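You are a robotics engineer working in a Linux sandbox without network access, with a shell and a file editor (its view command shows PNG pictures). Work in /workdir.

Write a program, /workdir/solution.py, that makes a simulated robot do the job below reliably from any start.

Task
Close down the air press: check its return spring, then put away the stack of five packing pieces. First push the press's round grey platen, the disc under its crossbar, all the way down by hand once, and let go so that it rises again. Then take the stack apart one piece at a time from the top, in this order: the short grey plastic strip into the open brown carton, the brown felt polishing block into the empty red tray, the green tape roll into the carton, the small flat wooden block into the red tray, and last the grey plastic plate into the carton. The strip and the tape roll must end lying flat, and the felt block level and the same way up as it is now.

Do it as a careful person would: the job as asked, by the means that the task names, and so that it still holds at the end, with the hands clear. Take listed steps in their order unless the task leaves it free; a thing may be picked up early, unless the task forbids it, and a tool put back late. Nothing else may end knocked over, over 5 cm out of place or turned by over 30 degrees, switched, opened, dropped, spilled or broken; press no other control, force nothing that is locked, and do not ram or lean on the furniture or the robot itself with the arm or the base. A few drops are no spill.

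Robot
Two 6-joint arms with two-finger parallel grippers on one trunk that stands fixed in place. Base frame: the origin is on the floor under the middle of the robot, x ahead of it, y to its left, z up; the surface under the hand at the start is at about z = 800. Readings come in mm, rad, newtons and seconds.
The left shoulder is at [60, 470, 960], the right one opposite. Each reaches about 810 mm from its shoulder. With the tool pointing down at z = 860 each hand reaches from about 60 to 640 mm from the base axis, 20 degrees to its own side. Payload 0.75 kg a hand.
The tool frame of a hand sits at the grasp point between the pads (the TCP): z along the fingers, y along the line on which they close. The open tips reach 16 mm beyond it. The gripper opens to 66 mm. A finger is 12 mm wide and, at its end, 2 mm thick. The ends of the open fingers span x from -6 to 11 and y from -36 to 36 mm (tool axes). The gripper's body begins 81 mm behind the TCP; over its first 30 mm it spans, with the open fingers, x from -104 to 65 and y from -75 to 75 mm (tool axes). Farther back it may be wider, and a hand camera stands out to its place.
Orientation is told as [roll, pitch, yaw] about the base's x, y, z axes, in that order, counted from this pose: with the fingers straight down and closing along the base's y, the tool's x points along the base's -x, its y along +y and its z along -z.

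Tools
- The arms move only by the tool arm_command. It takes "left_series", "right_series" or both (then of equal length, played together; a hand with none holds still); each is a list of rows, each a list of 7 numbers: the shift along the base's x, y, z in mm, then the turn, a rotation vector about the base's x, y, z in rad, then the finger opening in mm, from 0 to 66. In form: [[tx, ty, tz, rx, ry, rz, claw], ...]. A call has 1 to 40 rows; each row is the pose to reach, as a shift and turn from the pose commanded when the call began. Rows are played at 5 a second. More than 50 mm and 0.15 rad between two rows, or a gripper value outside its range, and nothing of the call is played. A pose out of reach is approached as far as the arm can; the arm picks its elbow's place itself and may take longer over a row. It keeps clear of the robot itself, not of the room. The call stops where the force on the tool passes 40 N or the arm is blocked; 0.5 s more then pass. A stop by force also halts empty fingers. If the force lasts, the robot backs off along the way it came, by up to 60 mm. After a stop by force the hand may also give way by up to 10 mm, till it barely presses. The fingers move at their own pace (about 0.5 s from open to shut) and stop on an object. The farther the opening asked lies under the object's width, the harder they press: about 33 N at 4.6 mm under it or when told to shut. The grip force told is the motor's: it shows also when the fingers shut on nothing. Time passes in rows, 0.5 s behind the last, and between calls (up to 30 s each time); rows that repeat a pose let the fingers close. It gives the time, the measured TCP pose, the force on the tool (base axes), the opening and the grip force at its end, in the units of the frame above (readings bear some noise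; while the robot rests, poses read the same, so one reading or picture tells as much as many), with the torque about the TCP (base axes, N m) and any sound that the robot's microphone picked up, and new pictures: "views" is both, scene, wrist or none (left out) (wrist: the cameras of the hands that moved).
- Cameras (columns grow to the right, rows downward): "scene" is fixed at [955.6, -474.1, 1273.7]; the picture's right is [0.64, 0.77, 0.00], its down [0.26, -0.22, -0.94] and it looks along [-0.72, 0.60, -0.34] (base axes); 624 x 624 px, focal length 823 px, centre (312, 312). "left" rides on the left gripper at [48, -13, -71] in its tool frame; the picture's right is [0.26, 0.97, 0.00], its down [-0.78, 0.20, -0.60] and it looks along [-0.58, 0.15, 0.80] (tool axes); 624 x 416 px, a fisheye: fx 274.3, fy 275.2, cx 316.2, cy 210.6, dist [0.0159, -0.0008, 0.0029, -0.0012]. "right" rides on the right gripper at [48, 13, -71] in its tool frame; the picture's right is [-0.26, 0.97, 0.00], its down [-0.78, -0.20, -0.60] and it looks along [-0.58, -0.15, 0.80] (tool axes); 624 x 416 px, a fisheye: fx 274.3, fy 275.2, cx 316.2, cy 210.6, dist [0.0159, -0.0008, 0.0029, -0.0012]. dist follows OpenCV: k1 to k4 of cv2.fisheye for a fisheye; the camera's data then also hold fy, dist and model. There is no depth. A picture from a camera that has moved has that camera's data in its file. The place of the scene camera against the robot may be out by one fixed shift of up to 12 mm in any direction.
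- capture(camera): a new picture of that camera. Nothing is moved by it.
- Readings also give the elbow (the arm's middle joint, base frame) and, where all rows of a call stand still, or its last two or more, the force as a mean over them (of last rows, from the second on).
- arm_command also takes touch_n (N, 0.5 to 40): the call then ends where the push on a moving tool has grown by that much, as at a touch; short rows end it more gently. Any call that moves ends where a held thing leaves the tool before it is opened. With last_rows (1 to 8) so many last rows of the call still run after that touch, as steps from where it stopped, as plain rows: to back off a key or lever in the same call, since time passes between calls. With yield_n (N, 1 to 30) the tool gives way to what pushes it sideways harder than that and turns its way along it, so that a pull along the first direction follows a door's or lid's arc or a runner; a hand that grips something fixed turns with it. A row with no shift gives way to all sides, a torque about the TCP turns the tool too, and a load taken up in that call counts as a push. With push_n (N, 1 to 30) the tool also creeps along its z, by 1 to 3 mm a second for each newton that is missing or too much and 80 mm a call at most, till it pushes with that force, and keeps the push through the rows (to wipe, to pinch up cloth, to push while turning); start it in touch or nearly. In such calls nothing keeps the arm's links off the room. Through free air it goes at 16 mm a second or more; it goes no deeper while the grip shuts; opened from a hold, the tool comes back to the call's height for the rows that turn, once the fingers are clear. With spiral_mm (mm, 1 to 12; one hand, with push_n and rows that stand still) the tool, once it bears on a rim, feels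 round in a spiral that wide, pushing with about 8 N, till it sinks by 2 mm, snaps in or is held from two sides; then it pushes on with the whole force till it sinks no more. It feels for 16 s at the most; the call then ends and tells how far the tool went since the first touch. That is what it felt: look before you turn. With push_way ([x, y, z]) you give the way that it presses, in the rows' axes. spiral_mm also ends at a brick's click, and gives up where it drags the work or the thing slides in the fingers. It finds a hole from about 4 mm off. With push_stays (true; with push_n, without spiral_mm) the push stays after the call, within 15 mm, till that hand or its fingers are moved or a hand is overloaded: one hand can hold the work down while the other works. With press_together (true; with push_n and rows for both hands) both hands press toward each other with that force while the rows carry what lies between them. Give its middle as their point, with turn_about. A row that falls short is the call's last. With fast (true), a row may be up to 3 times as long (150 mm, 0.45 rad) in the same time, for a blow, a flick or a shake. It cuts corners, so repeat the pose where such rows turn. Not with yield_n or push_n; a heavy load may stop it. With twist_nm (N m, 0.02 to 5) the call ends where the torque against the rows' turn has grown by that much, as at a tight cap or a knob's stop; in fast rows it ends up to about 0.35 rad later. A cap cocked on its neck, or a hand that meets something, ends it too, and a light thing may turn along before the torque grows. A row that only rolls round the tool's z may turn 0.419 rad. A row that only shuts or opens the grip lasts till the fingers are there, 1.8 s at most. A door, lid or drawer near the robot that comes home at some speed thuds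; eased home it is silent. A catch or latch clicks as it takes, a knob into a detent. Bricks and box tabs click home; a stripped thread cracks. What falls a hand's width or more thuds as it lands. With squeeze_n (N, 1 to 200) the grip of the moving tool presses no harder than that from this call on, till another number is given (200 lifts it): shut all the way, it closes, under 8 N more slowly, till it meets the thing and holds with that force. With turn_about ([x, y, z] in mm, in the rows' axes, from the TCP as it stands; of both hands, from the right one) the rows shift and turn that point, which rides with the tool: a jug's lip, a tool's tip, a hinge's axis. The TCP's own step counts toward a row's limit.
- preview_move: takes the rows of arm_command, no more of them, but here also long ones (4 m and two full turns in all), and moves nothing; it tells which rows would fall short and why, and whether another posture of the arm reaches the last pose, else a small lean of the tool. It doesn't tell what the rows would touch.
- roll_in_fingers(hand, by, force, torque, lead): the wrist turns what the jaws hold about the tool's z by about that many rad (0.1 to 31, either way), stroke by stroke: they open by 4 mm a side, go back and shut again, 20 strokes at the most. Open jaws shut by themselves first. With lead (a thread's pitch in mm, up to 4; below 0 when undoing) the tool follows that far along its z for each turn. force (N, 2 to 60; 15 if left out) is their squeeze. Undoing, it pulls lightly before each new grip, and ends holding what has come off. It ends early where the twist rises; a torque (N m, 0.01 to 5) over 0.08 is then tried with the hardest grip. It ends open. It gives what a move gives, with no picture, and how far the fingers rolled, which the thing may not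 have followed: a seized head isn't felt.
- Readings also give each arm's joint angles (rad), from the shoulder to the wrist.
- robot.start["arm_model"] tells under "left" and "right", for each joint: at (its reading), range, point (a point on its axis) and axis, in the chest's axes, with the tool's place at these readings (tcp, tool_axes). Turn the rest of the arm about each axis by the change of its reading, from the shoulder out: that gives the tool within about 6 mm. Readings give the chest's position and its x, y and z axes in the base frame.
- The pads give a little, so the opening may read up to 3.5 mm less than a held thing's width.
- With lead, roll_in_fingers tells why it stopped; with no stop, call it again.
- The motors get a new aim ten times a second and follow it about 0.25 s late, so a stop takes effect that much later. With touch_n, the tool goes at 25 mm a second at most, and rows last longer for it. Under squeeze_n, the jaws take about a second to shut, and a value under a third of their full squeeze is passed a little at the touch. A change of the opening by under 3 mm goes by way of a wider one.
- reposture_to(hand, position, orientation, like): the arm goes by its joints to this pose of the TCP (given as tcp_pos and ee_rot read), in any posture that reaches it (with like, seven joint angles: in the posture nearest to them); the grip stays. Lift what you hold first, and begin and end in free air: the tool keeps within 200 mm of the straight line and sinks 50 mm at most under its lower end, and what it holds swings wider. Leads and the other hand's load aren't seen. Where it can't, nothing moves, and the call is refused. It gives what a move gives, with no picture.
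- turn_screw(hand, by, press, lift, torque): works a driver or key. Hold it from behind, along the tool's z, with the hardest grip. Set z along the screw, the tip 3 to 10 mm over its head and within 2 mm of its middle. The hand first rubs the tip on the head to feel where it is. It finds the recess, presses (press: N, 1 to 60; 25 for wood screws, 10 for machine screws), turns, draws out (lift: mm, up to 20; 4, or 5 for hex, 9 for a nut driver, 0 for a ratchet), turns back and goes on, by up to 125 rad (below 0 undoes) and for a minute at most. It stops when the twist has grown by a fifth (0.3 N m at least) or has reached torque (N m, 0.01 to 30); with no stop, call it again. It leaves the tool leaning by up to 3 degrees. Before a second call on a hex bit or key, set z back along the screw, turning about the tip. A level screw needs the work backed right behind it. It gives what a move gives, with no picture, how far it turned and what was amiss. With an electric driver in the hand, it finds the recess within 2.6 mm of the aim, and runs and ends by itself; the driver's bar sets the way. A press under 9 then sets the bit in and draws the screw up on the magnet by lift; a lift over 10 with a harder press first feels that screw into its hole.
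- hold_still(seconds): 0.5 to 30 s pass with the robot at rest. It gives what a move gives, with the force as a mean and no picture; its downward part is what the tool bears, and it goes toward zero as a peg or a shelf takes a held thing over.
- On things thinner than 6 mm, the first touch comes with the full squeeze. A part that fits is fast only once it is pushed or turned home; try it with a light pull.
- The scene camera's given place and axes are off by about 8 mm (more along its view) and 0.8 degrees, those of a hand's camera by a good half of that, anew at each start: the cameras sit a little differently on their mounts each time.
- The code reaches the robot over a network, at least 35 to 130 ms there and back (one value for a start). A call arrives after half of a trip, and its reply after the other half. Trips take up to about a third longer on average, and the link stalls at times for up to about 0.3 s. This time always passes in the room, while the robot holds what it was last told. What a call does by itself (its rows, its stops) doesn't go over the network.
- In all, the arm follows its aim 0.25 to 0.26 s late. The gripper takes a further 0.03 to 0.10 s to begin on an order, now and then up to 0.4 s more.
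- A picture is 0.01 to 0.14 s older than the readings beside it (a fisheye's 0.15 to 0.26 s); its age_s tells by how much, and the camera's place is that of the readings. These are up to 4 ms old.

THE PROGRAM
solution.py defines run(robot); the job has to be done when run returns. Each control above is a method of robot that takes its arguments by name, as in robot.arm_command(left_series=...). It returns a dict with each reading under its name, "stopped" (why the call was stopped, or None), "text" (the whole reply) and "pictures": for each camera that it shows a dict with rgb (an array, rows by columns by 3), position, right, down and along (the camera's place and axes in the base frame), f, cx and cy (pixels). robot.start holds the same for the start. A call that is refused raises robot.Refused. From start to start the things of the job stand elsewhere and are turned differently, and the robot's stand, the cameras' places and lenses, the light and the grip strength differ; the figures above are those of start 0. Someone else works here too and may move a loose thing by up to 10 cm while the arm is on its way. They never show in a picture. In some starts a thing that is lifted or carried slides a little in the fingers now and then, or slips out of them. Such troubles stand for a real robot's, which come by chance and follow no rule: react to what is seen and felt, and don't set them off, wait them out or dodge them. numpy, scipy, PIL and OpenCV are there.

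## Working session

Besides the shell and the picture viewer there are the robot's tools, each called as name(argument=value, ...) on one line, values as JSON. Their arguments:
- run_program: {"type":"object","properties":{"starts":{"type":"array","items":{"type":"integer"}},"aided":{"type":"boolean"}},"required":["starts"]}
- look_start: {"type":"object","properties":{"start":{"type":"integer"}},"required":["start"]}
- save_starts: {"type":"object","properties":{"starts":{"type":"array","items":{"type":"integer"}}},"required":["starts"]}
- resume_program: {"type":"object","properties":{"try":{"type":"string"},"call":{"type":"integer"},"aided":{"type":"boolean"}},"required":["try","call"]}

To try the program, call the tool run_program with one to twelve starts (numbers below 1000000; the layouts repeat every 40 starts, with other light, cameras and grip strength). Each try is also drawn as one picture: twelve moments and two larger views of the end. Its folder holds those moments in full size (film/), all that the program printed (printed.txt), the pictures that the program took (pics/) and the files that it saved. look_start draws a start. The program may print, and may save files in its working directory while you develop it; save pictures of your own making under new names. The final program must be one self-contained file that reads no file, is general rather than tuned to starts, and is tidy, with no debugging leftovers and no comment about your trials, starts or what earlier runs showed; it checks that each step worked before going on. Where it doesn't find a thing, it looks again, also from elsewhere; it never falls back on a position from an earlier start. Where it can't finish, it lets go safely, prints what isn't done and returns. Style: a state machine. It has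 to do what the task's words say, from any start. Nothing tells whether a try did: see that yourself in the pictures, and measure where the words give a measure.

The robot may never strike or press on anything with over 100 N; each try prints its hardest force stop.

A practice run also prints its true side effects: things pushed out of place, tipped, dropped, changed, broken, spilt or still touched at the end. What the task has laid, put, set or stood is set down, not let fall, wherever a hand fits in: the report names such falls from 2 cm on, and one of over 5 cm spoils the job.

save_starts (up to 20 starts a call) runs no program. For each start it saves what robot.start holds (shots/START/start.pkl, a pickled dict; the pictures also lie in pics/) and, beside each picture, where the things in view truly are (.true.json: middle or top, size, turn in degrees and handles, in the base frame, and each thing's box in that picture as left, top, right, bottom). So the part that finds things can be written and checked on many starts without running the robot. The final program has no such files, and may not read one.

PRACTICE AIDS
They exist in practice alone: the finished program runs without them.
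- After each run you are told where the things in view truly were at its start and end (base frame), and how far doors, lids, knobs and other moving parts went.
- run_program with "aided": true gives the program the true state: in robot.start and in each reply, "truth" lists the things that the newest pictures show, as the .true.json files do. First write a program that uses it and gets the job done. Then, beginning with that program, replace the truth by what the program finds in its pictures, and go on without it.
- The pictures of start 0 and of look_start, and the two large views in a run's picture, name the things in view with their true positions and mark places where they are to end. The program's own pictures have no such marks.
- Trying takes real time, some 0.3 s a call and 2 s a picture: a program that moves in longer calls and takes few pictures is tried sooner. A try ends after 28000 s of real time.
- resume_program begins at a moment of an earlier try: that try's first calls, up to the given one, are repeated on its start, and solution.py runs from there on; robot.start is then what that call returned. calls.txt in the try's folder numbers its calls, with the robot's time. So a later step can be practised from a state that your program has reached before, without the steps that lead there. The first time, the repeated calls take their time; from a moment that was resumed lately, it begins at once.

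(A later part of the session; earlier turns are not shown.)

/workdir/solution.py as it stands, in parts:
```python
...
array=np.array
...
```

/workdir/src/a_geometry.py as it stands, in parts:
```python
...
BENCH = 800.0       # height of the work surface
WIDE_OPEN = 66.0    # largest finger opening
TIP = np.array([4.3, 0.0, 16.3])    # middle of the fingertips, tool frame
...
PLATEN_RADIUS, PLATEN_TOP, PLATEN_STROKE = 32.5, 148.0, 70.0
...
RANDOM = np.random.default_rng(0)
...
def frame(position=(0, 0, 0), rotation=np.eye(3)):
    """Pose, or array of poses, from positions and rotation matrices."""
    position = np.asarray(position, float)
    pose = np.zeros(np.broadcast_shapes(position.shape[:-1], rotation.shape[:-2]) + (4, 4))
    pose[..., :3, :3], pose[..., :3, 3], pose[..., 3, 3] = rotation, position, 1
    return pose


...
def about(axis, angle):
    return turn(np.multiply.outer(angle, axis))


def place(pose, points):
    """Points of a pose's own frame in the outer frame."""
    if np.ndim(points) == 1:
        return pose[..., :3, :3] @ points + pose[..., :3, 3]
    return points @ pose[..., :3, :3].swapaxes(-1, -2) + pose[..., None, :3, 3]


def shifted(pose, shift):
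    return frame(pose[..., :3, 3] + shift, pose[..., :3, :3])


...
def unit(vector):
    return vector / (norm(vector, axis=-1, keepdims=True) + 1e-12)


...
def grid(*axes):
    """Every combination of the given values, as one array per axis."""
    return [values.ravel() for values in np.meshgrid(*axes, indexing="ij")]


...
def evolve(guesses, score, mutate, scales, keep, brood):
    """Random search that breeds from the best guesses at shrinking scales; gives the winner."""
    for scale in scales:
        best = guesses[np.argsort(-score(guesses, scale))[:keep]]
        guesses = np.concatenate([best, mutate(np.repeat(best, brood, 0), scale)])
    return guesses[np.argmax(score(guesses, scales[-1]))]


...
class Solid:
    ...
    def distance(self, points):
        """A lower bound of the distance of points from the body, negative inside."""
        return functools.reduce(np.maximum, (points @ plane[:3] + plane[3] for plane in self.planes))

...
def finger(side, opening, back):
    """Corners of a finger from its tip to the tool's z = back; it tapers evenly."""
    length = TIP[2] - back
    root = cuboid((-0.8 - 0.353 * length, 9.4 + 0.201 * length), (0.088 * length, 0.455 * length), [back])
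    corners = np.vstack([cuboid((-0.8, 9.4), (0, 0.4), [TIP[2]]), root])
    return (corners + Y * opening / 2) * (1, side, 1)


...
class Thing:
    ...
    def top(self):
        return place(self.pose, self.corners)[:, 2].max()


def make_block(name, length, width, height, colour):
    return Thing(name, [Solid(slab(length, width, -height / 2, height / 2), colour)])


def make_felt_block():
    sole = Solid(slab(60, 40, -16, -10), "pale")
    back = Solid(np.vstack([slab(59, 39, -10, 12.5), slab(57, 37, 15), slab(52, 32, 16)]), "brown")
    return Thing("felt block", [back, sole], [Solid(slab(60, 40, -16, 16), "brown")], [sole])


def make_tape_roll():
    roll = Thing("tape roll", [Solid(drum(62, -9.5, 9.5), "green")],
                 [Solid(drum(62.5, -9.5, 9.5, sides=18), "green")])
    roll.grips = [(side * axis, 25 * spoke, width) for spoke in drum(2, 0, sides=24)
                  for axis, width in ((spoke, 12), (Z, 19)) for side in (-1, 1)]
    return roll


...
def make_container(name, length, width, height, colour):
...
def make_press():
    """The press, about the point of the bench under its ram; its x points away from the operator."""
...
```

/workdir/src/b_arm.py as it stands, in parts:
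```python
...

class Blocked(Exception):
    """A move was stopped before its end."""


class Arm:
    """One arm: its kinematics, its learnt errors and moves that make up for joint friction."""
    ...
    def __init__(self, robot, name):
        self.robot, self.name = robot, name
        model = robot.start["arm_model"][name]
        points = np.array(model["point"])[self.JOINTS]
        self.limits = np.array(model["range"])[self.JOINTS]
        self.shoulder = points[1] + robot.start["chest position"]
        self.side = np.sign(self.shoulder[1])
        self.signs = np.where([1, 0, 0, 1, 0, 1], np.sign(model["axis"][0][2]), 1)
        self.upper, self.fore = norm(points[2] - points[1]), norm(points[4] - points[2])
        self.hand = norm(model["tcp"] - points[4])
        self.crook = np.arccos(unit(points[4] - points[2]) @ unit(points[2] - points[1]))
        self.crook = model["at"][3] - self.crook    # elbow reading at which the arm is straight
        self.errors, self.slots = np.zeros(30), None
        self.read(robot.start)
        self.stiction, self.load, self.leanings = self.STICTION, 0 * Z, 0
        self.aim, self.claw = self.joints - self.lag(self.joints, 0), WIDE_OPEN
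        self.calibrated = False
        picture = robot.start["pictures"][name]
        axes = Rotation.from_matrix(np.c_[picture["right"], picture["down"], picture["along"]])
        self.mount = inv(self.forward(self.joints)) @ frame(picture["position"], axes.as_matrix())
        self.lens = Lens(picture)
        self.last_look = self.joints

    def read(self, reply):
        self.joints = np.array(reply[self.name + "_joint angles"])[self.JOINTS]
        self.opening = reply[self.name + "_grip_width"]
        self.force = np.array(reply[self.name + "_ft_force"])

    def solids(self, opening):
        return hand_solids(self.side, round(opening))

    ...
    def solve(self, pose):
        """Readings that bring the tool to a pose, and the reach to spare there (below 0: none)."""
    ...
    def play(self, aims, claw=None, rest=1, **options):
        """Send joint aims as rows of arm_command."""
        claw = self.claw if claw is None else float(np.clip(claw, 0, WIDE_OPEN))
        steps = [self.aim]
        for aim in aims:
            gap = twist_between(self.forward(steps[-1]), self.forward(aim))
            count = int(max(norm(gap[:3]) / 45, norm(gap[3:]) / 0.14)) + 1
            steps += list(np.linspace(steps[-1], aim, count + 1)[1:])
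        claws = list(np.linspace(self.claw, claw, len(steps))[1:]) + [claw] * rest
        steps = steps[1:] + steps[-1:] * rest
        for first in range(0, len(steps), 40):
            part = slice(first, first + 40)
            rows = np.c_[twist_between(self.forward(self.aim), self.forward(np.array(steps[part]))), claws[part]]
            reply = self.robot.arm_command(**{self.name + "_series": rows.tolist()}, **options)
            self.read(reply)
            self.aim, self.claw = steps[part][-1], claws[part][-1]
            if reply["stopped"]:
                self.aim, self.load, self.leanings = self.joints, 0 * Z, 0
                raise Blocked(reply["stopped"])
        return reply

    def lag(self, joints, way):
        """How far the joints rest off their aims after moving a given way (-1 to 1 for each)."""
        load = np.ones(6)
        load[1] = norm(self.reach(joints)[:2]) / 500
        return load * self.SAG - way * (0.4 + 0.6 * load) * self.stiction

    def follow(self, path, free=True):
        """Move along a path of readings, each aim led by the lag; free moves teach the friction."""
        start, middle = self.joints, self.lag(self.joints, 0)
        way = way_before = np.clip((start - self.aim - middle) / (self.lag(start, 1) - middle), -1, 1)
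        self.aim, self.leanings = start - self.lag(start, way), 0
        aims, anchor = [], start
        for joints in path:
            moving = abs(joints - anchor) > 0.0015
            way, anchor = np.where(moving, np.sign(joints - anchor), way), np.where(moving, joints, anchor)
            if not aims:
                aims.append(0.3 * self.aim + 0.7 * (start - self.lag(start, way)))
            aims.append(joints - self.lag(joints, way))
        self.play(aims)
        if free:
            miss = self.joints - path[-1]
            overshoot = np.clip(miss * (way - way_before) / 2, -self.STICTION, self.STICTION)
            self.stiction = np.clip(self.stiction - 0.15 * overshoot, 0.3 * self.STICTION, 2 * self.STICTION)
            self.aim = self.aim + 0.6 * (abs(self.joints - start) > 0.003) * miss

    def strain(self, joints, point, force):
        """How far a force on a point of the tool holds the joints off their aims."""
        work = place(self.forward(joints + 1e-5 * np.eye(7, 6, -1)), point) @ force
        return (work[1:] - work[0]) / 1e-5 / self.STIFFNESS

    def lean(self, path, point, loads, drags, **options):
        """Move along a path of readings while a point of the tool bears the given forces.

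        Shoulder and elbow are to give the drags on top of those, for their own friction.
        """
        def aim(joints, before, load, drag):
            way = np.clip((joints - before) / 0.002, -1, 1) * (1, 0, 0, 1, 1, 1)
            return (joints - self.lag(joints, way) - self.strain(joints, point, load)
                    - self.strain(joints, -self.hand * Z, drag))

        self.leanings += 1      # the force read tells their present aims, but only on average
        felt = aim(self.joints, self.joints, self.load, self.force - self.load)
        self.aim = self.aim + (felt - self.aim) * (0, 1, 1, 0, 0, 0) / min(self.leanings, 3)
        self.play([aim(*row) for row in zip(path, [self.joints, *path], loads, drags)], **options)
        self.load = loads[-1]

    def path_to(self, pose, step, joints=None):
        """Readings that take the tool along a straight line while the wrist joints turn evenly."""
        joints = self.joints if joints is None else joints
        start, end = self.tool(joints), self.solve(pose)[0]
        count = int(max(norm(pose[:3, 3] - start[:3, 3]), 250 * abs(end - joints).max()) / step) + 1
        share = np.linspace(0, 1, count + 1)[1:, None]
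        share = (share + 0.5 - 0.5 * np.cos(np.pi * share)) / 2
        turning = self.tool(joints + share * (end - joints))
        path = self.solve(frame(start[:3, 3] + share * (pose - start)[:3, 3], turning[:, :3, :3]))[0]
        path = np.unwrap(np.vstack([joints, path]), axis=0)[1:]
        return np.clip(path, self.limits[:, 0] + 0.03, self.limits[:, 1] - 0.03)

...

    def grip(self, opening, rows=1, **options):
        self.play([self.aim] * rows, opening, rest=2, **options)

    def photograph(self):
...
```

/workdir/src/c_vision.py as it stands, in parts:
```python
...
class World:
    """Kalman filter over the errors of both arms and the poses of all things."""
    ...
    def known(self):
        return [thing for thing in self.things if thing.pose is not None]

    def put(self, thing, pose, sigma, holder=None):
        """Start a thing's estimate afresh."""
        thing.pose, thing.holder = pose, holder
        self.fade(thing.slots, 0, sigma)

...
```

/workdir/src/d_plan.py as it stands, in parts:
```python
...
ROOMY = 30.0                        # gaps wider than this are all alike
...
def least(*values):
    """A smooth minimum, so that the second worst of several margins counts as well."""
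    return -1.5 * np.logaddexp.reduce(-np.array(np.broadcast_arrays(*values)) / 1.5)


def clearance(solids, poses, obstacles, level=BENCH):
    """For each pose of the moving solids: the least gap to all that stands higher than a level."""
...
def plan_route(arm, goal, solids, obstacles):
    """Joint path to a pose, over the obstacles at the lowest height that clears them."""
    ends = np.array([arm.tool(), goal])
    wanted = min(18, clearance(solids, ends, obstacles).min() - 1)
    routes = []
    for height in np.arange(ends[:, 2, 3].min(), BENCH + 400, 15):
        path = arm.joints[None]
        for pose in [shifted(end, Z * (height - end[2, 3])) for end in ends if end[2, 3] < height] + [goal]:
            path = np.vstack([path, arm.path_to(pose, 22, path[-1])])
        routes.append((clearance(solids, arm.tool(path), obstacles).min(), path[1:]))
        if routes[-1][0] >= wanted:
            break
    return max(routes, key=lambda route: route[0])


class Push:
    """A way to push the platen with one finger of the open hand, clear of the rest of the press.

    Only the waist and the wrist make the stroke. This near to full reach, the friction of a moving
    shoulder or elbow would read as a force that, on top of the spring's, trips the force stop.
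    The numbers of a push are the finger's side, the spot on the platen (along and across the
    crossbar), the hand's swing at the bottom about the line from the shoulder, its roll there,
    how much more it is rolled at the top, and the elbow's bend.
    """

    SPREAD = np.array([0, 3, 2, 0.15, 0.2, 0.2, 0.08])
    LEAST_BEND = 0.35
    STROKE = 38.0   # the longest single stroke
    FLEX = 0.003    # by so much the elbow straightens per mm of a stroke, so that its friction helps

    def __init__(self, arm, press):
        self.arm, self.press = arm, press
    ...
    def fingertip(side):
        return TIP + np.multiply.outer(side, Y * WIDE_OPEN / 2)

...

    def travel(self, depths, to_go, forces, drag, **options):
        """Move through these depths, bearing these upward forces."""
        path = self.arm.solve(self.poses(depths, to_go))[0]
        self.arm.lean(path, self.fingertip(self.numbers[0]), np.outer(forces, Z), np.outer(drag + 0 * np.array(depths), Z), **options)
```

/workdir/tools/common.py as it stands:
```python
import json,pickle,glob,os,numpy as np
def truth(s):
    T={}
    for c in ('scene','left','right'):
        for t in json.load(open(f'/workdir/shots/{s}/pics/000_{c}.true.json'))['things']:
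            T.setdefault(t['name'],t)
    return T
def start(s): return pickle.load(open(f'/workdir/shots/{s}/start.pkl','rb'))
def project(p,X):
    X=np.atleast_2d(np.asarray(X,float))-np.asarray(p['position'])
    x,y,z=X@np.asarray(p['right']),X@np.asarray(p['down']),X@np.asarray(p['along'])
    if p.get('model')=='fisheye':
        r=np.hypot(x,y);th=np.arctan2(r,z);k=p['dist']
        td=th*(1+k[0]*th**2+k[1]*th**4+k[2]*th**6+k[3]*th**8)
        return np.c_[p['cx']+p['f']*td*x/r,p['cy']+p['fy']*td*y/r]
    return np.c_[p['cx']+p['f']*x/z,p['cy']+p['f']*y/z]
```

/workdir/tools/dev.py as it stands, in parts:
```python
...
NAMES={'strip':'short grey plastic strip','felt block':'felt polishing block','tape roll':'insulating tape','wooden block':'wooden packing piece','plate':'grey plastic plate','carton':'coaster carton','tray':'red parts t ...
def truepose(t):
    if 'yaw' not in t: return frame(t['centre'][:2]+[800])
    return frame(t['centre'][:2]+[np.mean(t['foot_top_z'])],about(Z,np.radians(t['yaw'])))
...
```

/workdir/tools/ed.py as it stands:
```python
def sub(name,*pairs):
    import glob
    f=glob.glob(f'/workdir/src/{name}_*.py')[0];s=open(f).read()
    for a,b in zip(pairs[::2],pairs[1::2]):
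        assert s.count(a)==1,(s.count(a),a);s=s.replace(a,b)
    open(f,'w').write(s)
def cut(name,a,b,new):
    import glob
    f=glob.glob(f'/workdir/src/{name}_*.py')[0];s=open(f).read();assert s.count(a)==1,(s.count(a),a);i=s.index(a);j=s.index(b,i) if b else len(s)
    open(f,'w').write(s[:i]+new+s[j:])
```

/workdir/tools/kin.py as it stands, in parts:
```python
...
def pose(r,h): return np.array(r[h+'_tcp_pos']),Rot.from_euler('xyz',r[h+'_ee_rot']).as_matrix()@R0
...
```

```bash
cd /workdir && cat > tmp/e.py <<'EOF'
from ed import *
# ---- arm
cut('b','    def follow(','    def strain','''    def follow(self, path, claw=None, retries=2):
        """Move along a path of readings, each aim led by the lag; the miss teaches the friction."""
        start, middle = self.joints, self.lag(self.joints, 0)
        way = way_before = np.clip((start - self.aim - middle) / (self.lag(start, 1) - middle), -1, 1)
        self.aim, self.leanings = start - self.lag(start, way), 0
        aims, anchor = [], start
        for joints in path:
            moving = abs(joints - anchor) > 0.0015
            way, anchor = np.where(moving, np.sign(joints - anchor), way), np.where(moving, joints, anchor)
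            if not aims:
                aims.append(0.3 * self.aim + 0.7 * (start - self.lag(start, way)))
            aims.append(joints - self.lag(joints, way))
        try:
            self.play(aims, claw)
        except Blocked as stop:     # near full reach, friction alone can trip the force stop
            if not retries or "force" not in str(stop) or self.joints[2] - self.crook > 0.8:
                raise
            return self.follow(path[np.argmin(norm(path - self.joints, axis=1)):], claw, retries - 1)
        miss = self.joints - path[-1]
        overshoot = np.clip(miss * (way - way_before) / 2, -self.STICTION, self.STICTION)
        self.stiction = np.clip(self.stiction - 0.15 * overshoot, 0.3 * self.STICTION, 2 * self.STICTION)
        self.aim = self.aim + 0.6 * (abs(self.joints - start) > 0.003) * miss

''')
cut('b','    def lean(','    def path_to','''    def lean(self, path, point, loads):
        """Move along a path of readings while a point of the tool bears the given upward forces."""
        def aim(joints, way, load, drag):
            return (joints - self.lag(joints, way * (1, 0, 0, 1, 1, 1)) - self.strain(joints, point, load * Z)
                    - self.strain(joints, -self.hand * Z, drag))

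        self.leanings += 1      # the force read tells the aims of shoulder and elbow, on average
        felt = aim(self.joints, np.zeros(6), self.load, self.force - self.load * Z)
        self.aim = self.aim + (felt - self.aim) * (0, 1, 1, 0, 0, 0) / min(self.leanings, 3)
        steps = np.diff([self.joints, *path], axis=0) / 0.002
        drags = np.outer(6 * (steps[:, 1] + steps[:, 2]).clip(-1, 1) - 2, Z)    # their friction
        self.play([aim(*row) for row in zip(path, steps.clip(-1, 1), loads, drags)])
        self.load = loads[-1]

''')
sub('b','self.STICTION, 0 * Z, 0','self.STICTION, 0, 0','self.joints, 0 * Z, 0','self.joints, 0, 0',
'''    def grip(self, opening, rows=1, **options):
        self.play([self.aim] * rows, opening, rest=2, **options)
''','''    def grip(self, opening, rows=1):
        self.play([self.aim] * rows, opening, rest=2)
''','''class Blocked(Exception):
    """A move''','''class Setback(Exception):
    """A step did not work out."""


class Blocked(Setback):
    """A move''')
# ---- push and transfer
cut('d','    def travel(self',None,'''    def glide(self, depth, to_go):
        """Move to a pose of the push without pushing on; a platen that is in follows the finger."""
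        now, options = self.depth(), np.arange(self.STROKE + 1)
        wound = options[np.argmin(norm(self.arm.solve(self.poses(now, options))[0] - self.arm.joints, axis=1))]
        rows = int(max(abs(depth - now), abs(to_go - wound)) / 8) + 1
        depths, to_go = np.linspace((now, wound), (depth, to_go), rows + 1)[1:].T
        self.bear(depths, to_go, (depths > -0.1) * (8 + 0.13 * depths))

    def stroke(self):
        """Wind the arm up with the finger on the platen, then push on as far as one stroke goes."""
        start = max(self.depth() - 3, 0)
        end = min(start + self.STROKE, PLATEN_STROKE + 8)
        self.glide(start, end - start)
        depths = np.linspace(start, end, int((end - start) / 3.8) + 2)[1:]
        self.bear(depths, end - depths, 23 + 0.15 * depths)

    def bear(self, depths, to_go, forces):
        self.arm.lean(self.arm.solve(self.poses(depths, to_go))[0], self.fingertip(self.numbers[0]), forces)


def grasps(piece, width):
    """Tool poses, in the piece's frame, that take it from above where it has this width."""
    poses = [np.zeros((0, 4, 4))]
    pitch = np.linspace(-0.9, 0.9, 13)
    for axis, middle, span in piece.grips:
        down = -piece.pose[2, :3]
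        if span == width and abs(axis @ down) < 0.7:
            down = unit(down - axis * (axis @ down))
            thickness = np.ptp(piece.corners @ down)
            depth = np.minimum(thickness / 2 - min(0.2 * thickness, 4) - 5 * abs(np.sin(pitch)), 8)
            poses.append(frame(middle, np.c_[np.cross(axis, down), axis, down] @ about(Y, pitch))
                         @ frame(np.outer(depth / np.cos(pitch), Z) - TIP))
    return np.concatenate(poses)


class Transfer:
    """A way for one arm to take a piece and to lay it in a container, right way up.

    Its numbers are the index of the grasp, and the piece's x, y and yaw in the container.
    """

    SPREAD = np.array([0.7, 8, 8, 0.3])
    APPROACH_GAP, RELEASE_GAP = 16.0, 9.0     # by so much the fingers are wider than the piece

    def __init__(self, world, arm, width, piece, container, follower):
        self.world, self.arm, self.width = world, arm, width
        self.piece, self.container, self.follower = piece, container, follower
        self.opening = min(width + self.APPROACH_GAP, WIDE_OPEN)
        self.grasps, self.merit = grasps(piece, width), -np.inf
        self.grasps = self.grasps[self.strain(piece.pose @ self.grasps) < 10] if len(self.grasps) else []
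        if len(self.grasps):
            poses = piece.pose @ self.grasps
            gaps = clearance(arm.solids(self.opening), poses, self.obstacles(), piece.bottom())
            self.costs = self.strain(poses) + np.maximum(5 - gaps, 0) + 2 * np.arccos(-poses[:, 2, 2].clip(-1, 1))
            self.choose_spot()

    def obstacles(self):
        return [thing for thing in self.world.standing() if thing is not self.piece]

    def contents(self):
        return [thing for thing in self.obstacles() if thing is not self.container and self.container.holds(thing)]

    def strain(self, poses):
        """What it costs to work at, and over, poses that are near the limits of the arm."""
        spare = np.minimum(*self.arm.solve(np.array([poses, shifted(poses, 55 * Z)]))[1])
        return 0.1 * np.maximum(40 - spare, 0) + np.maximum(12 - spare, 0)

    def choose_spot(self):
        """Search the whole container: its floor or, failing that, the top of what it holds."""
        for self.on_top in (False, True):
            limits = np.r_[len(self.grasps) / 2, self.container.size[:2] / 2 - 30, np.pi]
            guesses = RANDOM.uniform(-limits, limits, (1500, 4)) + (limits[0] - 0.5, 0, 0, 0)
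            self.refine(guesses, np.geomspace(1, 0.1, 9), 30)
            if self.gaps(self.numbers[None])[0].min() > 1 or not self.contents():
                break

    def update(self):
        """Adapt the spot to how the piece really sits in the hand, and to what has been seen."""
        self.grasps, self.costs = inv(self.piece.pose)[None], np.zeros(1)
        merit = self.merit
        self.refine(self.numbers[None], np.geomspace(0.4, 0.05, 6), 8)
        if self.merit < min(merit - 1, 1):
            self.choose_spot()

    def refine(self, guesses, scales, keep):
        def mutate(numbers, scale):
            return numbers + scale * self.SPREAD * RANDOM.normal(size=numbers.shape)

        self.numbers = evolve(guesses, lambda numbers, _: self.rate(numbers), mutate, scales, keep, 7)
        self.merit = self.rate(self.numbers[None])[0]

    def level(self):
        """The height at which the piece comes to rest."""
        return max([self.container.bottom() + 3] + [thing.top() for thing in self.contents() if self.on_top])

    def chosen(self, numbers):
        return np.rint(numbers[..., 0]).astype(int).clip(0, len(self.grasps) - 1)

    def spots(self, numbers):
        middles = place(self.container.pose, numbers[..., 1:] * (1, 1, 0))
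        middles[..., 2] = self.level() + self.piece.size[2] / 2
        return frame(middles, about(Z, numbers[..., 3] + np.arctan2(*self.container.pose[1::-1, 0])))

    def gaps(self, numbers):
        """The gaps around the piece and around the hand that lets go of it."""
        spots, around = self.spots(numbers), (self.obstacles(), self.level())
        hand = self.arm.solids(min(self.width + self.RELEASE_GAP, WIDE_OPEN))
        inside = (self.container.size[:2] / 2 - abs(numbers[:, 1:3])).min(1)
        return (np.minimum(inside, clearance(self.piece.body, spots, *around)),
                clearance(hand, spots @ self.grasps[self.chosen(numbers)], *around))

    def rate(self, numbers):
        spots, chosen, contents = self.spots(numbers), self.chosen(numbers), self.contents()
        margin = ROOMY
        if self.on_top and contents:    # near the middle of what is to carry it
            middle = np.average([thing.pose[:2, 3] for thing in contents], 0, [thing.size.prod() for thing in contents])
            margin = 12 - 0.5 * norm(spots[:, :2, 3] - middle, axis=1)
        elif self.follower and not contents:    # leave a corner free for the piece that follows
            radius, *corner = grid(np.arange(25, 50, 1.5), (-1, 1), (-1, 1), [0])
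            centres = np.stack(corner, 1) * (self.container.size / 2 - 2.5 - radius[:, None])
            centres = place(inv(spots) @ self.container.pose, centres) * (1, 1, 0)
            margin = np.minimum(self.piece.body[0].distance(centres), radius).max(1)
            margin -= norm(self.follower.corners[:, :2], axis=1).max()
        return least(*self.gaps(numbers), margin, 10) - self.costs[chosen] - self.strain(spots @ self.grasps[chosen])

    def grasp_pose(self):
        return self.piece.pose @ self.grasps[self.chosen(self.numbers)]

    def release_pose(self):
        return self.spots(self.numbers) @ self.grasps[self.chosen(self.numbers)]
''')
sub('d','''    Only the waist and the wrist make the stroke. This near to full reach, the friction of a moving
    shoulder or elbow would read as a force that, on top of the spring's, trips the force stop.
    The numbers of a push are the finger's side, the spot on the platen (along and across the
    crossbar), the hand's swing at the bottom about the line from the shoulder, its roll there,
    how much more it is rolled at the top, and the elbow's bend.
''','''    This near to full reach, the friction of a sinking arm reads as a force that, on top of the
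    spring's, trips the force stop. So the push is made in strokes of the waist and the wrist, and
    the arm sinks between them, while the finger merely holds the platen. The numbers of a push are
    the finger's side and its spot on the platen (along and across the crossbar); at a stroke's end,
    the hand's swing about the line from the shoulder and its roll; how much more it is rolled at a
    stroke's start; and the elbow's bend at the end.
''','''    """Joint path to a pose, over the obstacles at the lowest height that clears them."""''','''    """Joint path to a pose: up, across at the lowest height that clears the obstacles, and down."""''',
'''np.arange(ends[:, 2, 3].min(), BENCH + 400, 15)''','''ends[:, 2, 3].max() + np.arange(0, 300, 15)''',
'''for end in ends if end[2, 3] < height] + [goal]''','''for end in ends if end[2, 3] < height - 3] + [goal]''',
'''return max(routes, key=lambda route: route[0])''','''return max(routes, key=lambda route: round(route[0]))[1]''')
sub('a','''        return place(self.pose, self.corners)[:, 2].max()
''','''        return place(self.pose, self.corners)[:, 2].max()

    def bottom(self):
        return place(self.pose, self.corners)[:, 2].min()

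    def holds(self, other):
        """Whether the middle of another thing lies inside this one's box."""
        return (abs(place(inv(self.pose), other.pose[:3, 3])) < self.size / 2).all()
''')
sub('c','''    def put(self''','''    def standing(self):
        return [thing for thing in self.known() if not thing.holder]

    def put(self''')
EOF
PYTHONPATH=tools python tmp/e.py
cat > tools/t14.py <<'EOF'
exec(open('/workdir/tools/dev.py').read())
for s in map(int,sys.argv[1:]):
    T=truth(s);R=types.SimpleNamespace(start=start(s));arms=[Arm(R,h) for h in('right','left')]
    tray,carton=make_container('tray',150,130,32,'red'),make_container('carton',118,118,45,'brown')
    pieces=[make_block('strip',86,18,16,'grey'),make_felt_block(),make_tape_roll(),make_block('wooden block',43,50,8,'brown'),make_block('plate',87,51,15,'grey')]
    W=World(arms,[tray,carton,make_press()]+pieces)
    try:
        for t in W.things: t.pose=truepose(T[NAMES[t.name]])
    except KeyError as e: print(s,e);continue
    out=[];t0=time.time()
    for i,(p,c) in enumerate(zip(pieces,[carton,tray]*3)):
        tr=max((Transfer(W,a,w,p,c,pieces[i+2] if i<3 else None) for a in arms for w in {g[2] for g in p.grips}),key=lambda t:t.merit-.1*t.width)
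        G,P=tr.grasp_pose(),tr.release_pose()
        out.append('%s w%d m%.1f t%.0f g%.0f,%.0f sp%.0f,%.0f%s'%(tr.arm.name[0],tr.width,tr.merit,np.degrees(np.arccos(-G[2,2].clip(-1,1))),*np.ravel(tr.gaps(tr.numbers[None])),tr.arm.solve(G)[1],tr.arm.solve(P)[1],' top'*tr.on_top));p.pose=tr.spots(tr.numbers)
    print(s,' | '.join(out),'%.0fs'%(time.time()-t0),flush=True)
EOF
export OMP_NUM_THREADS=1; python tools/t14.py $(seq 0 2 29) > tmp/o1 & python tools/t14.py $(seq 1 2 29) > tmp/o2; wait; cat tmp/o1 tmp/o2
```

```text
0 l w18 m4.4 t17 g7,7 sp57,115 | r w40 m8.3 t0 g11,11 sp58,192 | l w12 m5.3 t9 g6,12 sp49,119 | r w43 m8.9 t9 g11,12 sp87,191 | l w51 m6.8 t9 g8,12 sp49,114 top 9s
2 r w18 m4.2 t26 g9,7 sp159,58 | r w40 m8.3 t0 g11,11 sp103,178 | r w12 m2.4 t26 g5,5 sp76,43 | r w43 m8.8 t17 g12,13 sp69,146 | r w51 m6.0 t26 g8,10 sp44,48 top 9s
4 r w18 m4.5 t17 g8,7 sp123,62 | r w40 m8.4 t0 g11,12 sp172,144 | r w12 m5.2 t17 g6,11 sp168,64 | r w43 m9.0 t0 g11,11 sp185,123 | r w51 m6.6 t17 g8,11 sp126,63 top 7s
6 l w18 m4.4 t17 g8,7 sp64,127 | r w40 m8.3 t0 g11,11 sp65,184 | l w12 m5.4 t9 g6,11 sp59,151 | r w43 m8.9 t9 g11,12 sp87,66 | l w51 m6.2 t9 g9,9 sp49,146 top 8s
8 l w18 m3.2 t34 g8,5 sp69,52 | r w40 m8.3 t0 g11,11 sp105,173 | l w12 m5.1 t26 g6,12 sp64,52 | r w43 m8.9 t9 g11,12 sp85,189 | l w51 m6.5 t26 g8,12 sp53,114 top 9s
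10 r w18 m4.4 t17 g7,7 sp175,56 | r w40 m8.4 t0 g11,11 sp136,171 | r w12 m3.2 t17 g6,8 sp55,32 | r w43 m8.9 t9 g11,12 sp169,197 | r w51 m6.2 t26 g8,10 sp104,55 top 8s
12 l w18 m2.0 t34 g9,5 sp39,117 | r w40 m8.3 t0 g11,11 sp73,181 | l w12 m3.9 t26 g6,12 sp38,50 | r w43 m9.3 t0 g11,13 sp73,139 | r w51 m2.0 t34 g7,7 sp123,25 top 8s
14 r w18 m3.3 t34 g9,5 sp168,52 | r w40 m8.3 t0 g11,11 sp103,167 | r w12 m1.2 t26 g2,7 sp81,53 | r w43 m8.8 t17 g12,13 sp69,64 | r w51 m5.1 t34 g8,8 sp125,51 top 8s
16 l w18 m4.3 t17 g7,7 sp57,151 | r w40 m8.3 t0 g11,11 sp58,152 | l w12 m5.4 t9 g6,10 sp53,166 | r w43 m8.9 t9 g11,12 sp87,72 | l w51 m6.8 t9 g8,11 sp50,176 top 8s
18 r w18 m4.3 t17 g7,7 sp175,59 | r w40 m8.3 t0 g11,11 sp142,143 | r w12 m4.5 t26 g6,8 sp166,48 | r w43 m9.2 t0 g11,13 sp149,165 | r w51 m6.2 t26 g8,11 sp74,73 top 8s
20 r w18 m3.7 t26 g7,7 sp164,44 | r w40 m8.3 t0 g11,12 sp98,175 | r w12 m3.6 t17 g6,9 sp88,35 | r w43 m8.9 t0 g11,11 sp105,174 | l w51 m5.3 t26 g8,9 sp53,76 top 11s
22 l w18 m4.4 t17 g7,7 sp56,120 | r w40 m8.3 t0 g11,11 sp65,55 | l w12 m5.6 t9 g6,12 sp58,138 | r w43 m9.2 t0 g11,13 sp70,191 | l w51 m6.5 t17 g8,12 sp69,54 top 9s
24 l w18 m3.0 t26 g9,7 sp43,47 | r w40 m8.3 t0 g11,11 sp98,168 | l w12 m5.0 t26 g6,10 sp66,59 | r w43 m8.9 t9 g11,12 sp129,195 | l w51 m5.4 t26 g8,10 sp53,154 top 9s
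26 l w18 m3.3 t34 g8,5 sp69,74 | r w40 m8.3 t0 g11,12 sp105,180 | l w12 m4.9 t26 g6,11 sp63,83 | r w43 m8.9 t9 g11,12 sp129,207 | l w51 m6.5 t26 g8,12 sp53,128 top 9s
28 r w18 m3.3 t34 g9,5 sp150,56 | r w40 m8.3 t0 g11,11 sp67,183 | l w12 m2.8 t26 g6,10 sp28,99 | r w43 m8.9 t9 g11,12 sp51,201 | l w51 m5.1 t34 g8,8 sp53,86 top 10s
1 r w18 m3.7 t26 g8,7 sp164,44 | r w40 m8.4 t0 g11,12 sp105,169 | l w12 m4.9 t26 g6,10 sp66,81 | r w43 m8.9 t9 g11,12 sp129,197 | l w51 m6.3 t26 g8,12 sp53,56 top 8s
3 l w18 m2.0 t34 g8,5 sp39,103 | r w40 m8.3 t0 g11,11 sp73,184 | l w12 m2.4 t26 g5,5 sp41,93 | r w43 m8.9 t0 g11,11 sp73,155 | l w51 m6.0 t34 g8,10 sp48,54 top 8s
5 l w18 m4.5 t17 g8,7 sp64,59 | r w40 m8.3 t0 g12,10 sp66,194 | l w12 m5.3 t17 g6,12 sp66,78 | r w43 m9.1 t0 g11,13 sp70,185 | l w51 m6.9 t9 g8,12 sp49,90 top 10s
7 l w18 m4.4 t17 g8,7 sp64,151 | r w40 m8.3 t0 g11,11 sp66,184 | l w12 m5.4 t9 g6,11 sp53,64 | r w43 m8.8 t17 g11,13 sp99,144 | l w51 m6.8 t9 g8,11 sp49,140 top 9s
9 r w18 m4.5 t0 g6,8 sp135,55 | r w40 m8.2 t9 g12,11 sp165,187 | r w12 m5.3 t9 g6,8 sp130,52 | r w43 m9.1 t0 g11,13 sp143,147 | r w51 m6.3 t9 g9,9 sp120,55 top 8s
11 r w18 m4.1 t26 g9,7 sp164,57 | r w40 m8.3 t0 g11,11 sp105,179 | l w12 m4.8 t26 g6,10 sp64,122 | r w43 m8.9 t9 g12,12 sp129,206 | l w51 m6.4 t26 g8,12 sp53,120 top 8s
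13 r w18 m3.4 t26 g9,7 sp164,40 | r w40 m8.3 t0 g11,11 sp98,190 | l w12 m4.9 t26 g6,9 sp54,127 | r w43 m8.9 t9 g11,12 sp85,217 | l w51 m6.4 t26 g8,12 sp53,112 top 10s
15 r w18 m4.1 t26 g9,7 sp164,63 | r w40 m8.3 t0 g11,11 sp105,87 | l w12 m4.9 t26 g6,8 sp50,108 | r w43 m8.9 t9 g11,12 sp85,170 | l w51 m6.2 t26 g8,10 sp60,96 top 9s
17 r w18 m4.0 t26 g8,7 sp164,46 | r w40 m8.3 t0 g11,11 sp98,146 | l w12 m5.0 t26 g6,11 sp63,85 | r w43 m8.8 t17 g12,13 sp70,42 | l w51 m6.2 t26 g8,10 sp60,123 top 8s
19 r w18 m4.1 t26 g9,7 sp142,48 | r w40 m8.3 t0 g11,12 sp102,179 | r w12 m2.3 t34 g5,4 sp127,48 | r w43 m8.9 t0 g11,11 sp102,155 | r w51 m6.0 t34 g8,10 sp162,58 top 5s
21 r w18 m4.2 t26 g9,7 sp162,57 | r w40 m8.3 t0 g11,12 sp142,174 | r w12 m2.9 t26 g5,5 sp53,47 | r w43 m8.9 t9 g11,12 sp169,201 | r w51 m5.4 t26 g8,9 sp80,49 top 9s
23 r w18 m3.1 t34 g9,6 sp169,42 | r w40 m8.3 t0 g11,11 sp103,170 | l w12 m2.3 t34 g6,7 sp27,57 | r w43 m8.9 t9 g11,12 sp137,194 | r w51 m3.8 t34 g8,7 sp127,45 top 8s
25 r w18 m4.4 t17 g7,7 sp90,54 | r w40 m8.3 t0 g11,11 sp142,155 | r w12 m4.4 t26 g6,8 sp52,46 | r w43 m8.9 t9 g11,12 sp169,130 | r w51 m6.3 t26 g8,11 sp80,62 top 9s
27 l w18 m3.2 t34 g8,5 sp68,160 | r w40 m8.3 t0 g11,11 sp98,178 | l w12 m5.0 t26 g6,9 sp69,87 | r w43 m9.0 t0 g11,11 sp110,160 | l w51 m6.5 t26 g8,12 sp53,126 top 8s
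29 r w18 m3.5 t26 g8,7 sp164,42 | r w40 m8.3 t0 g11,11 sp98,164 | r w12 m3.0 t26 g5,5 sp87,47 | r w43 m8.9 t9 g11,12 sp129,185 | l w51 m5.5 t26 g8,9 sp60,103 top 10s
```

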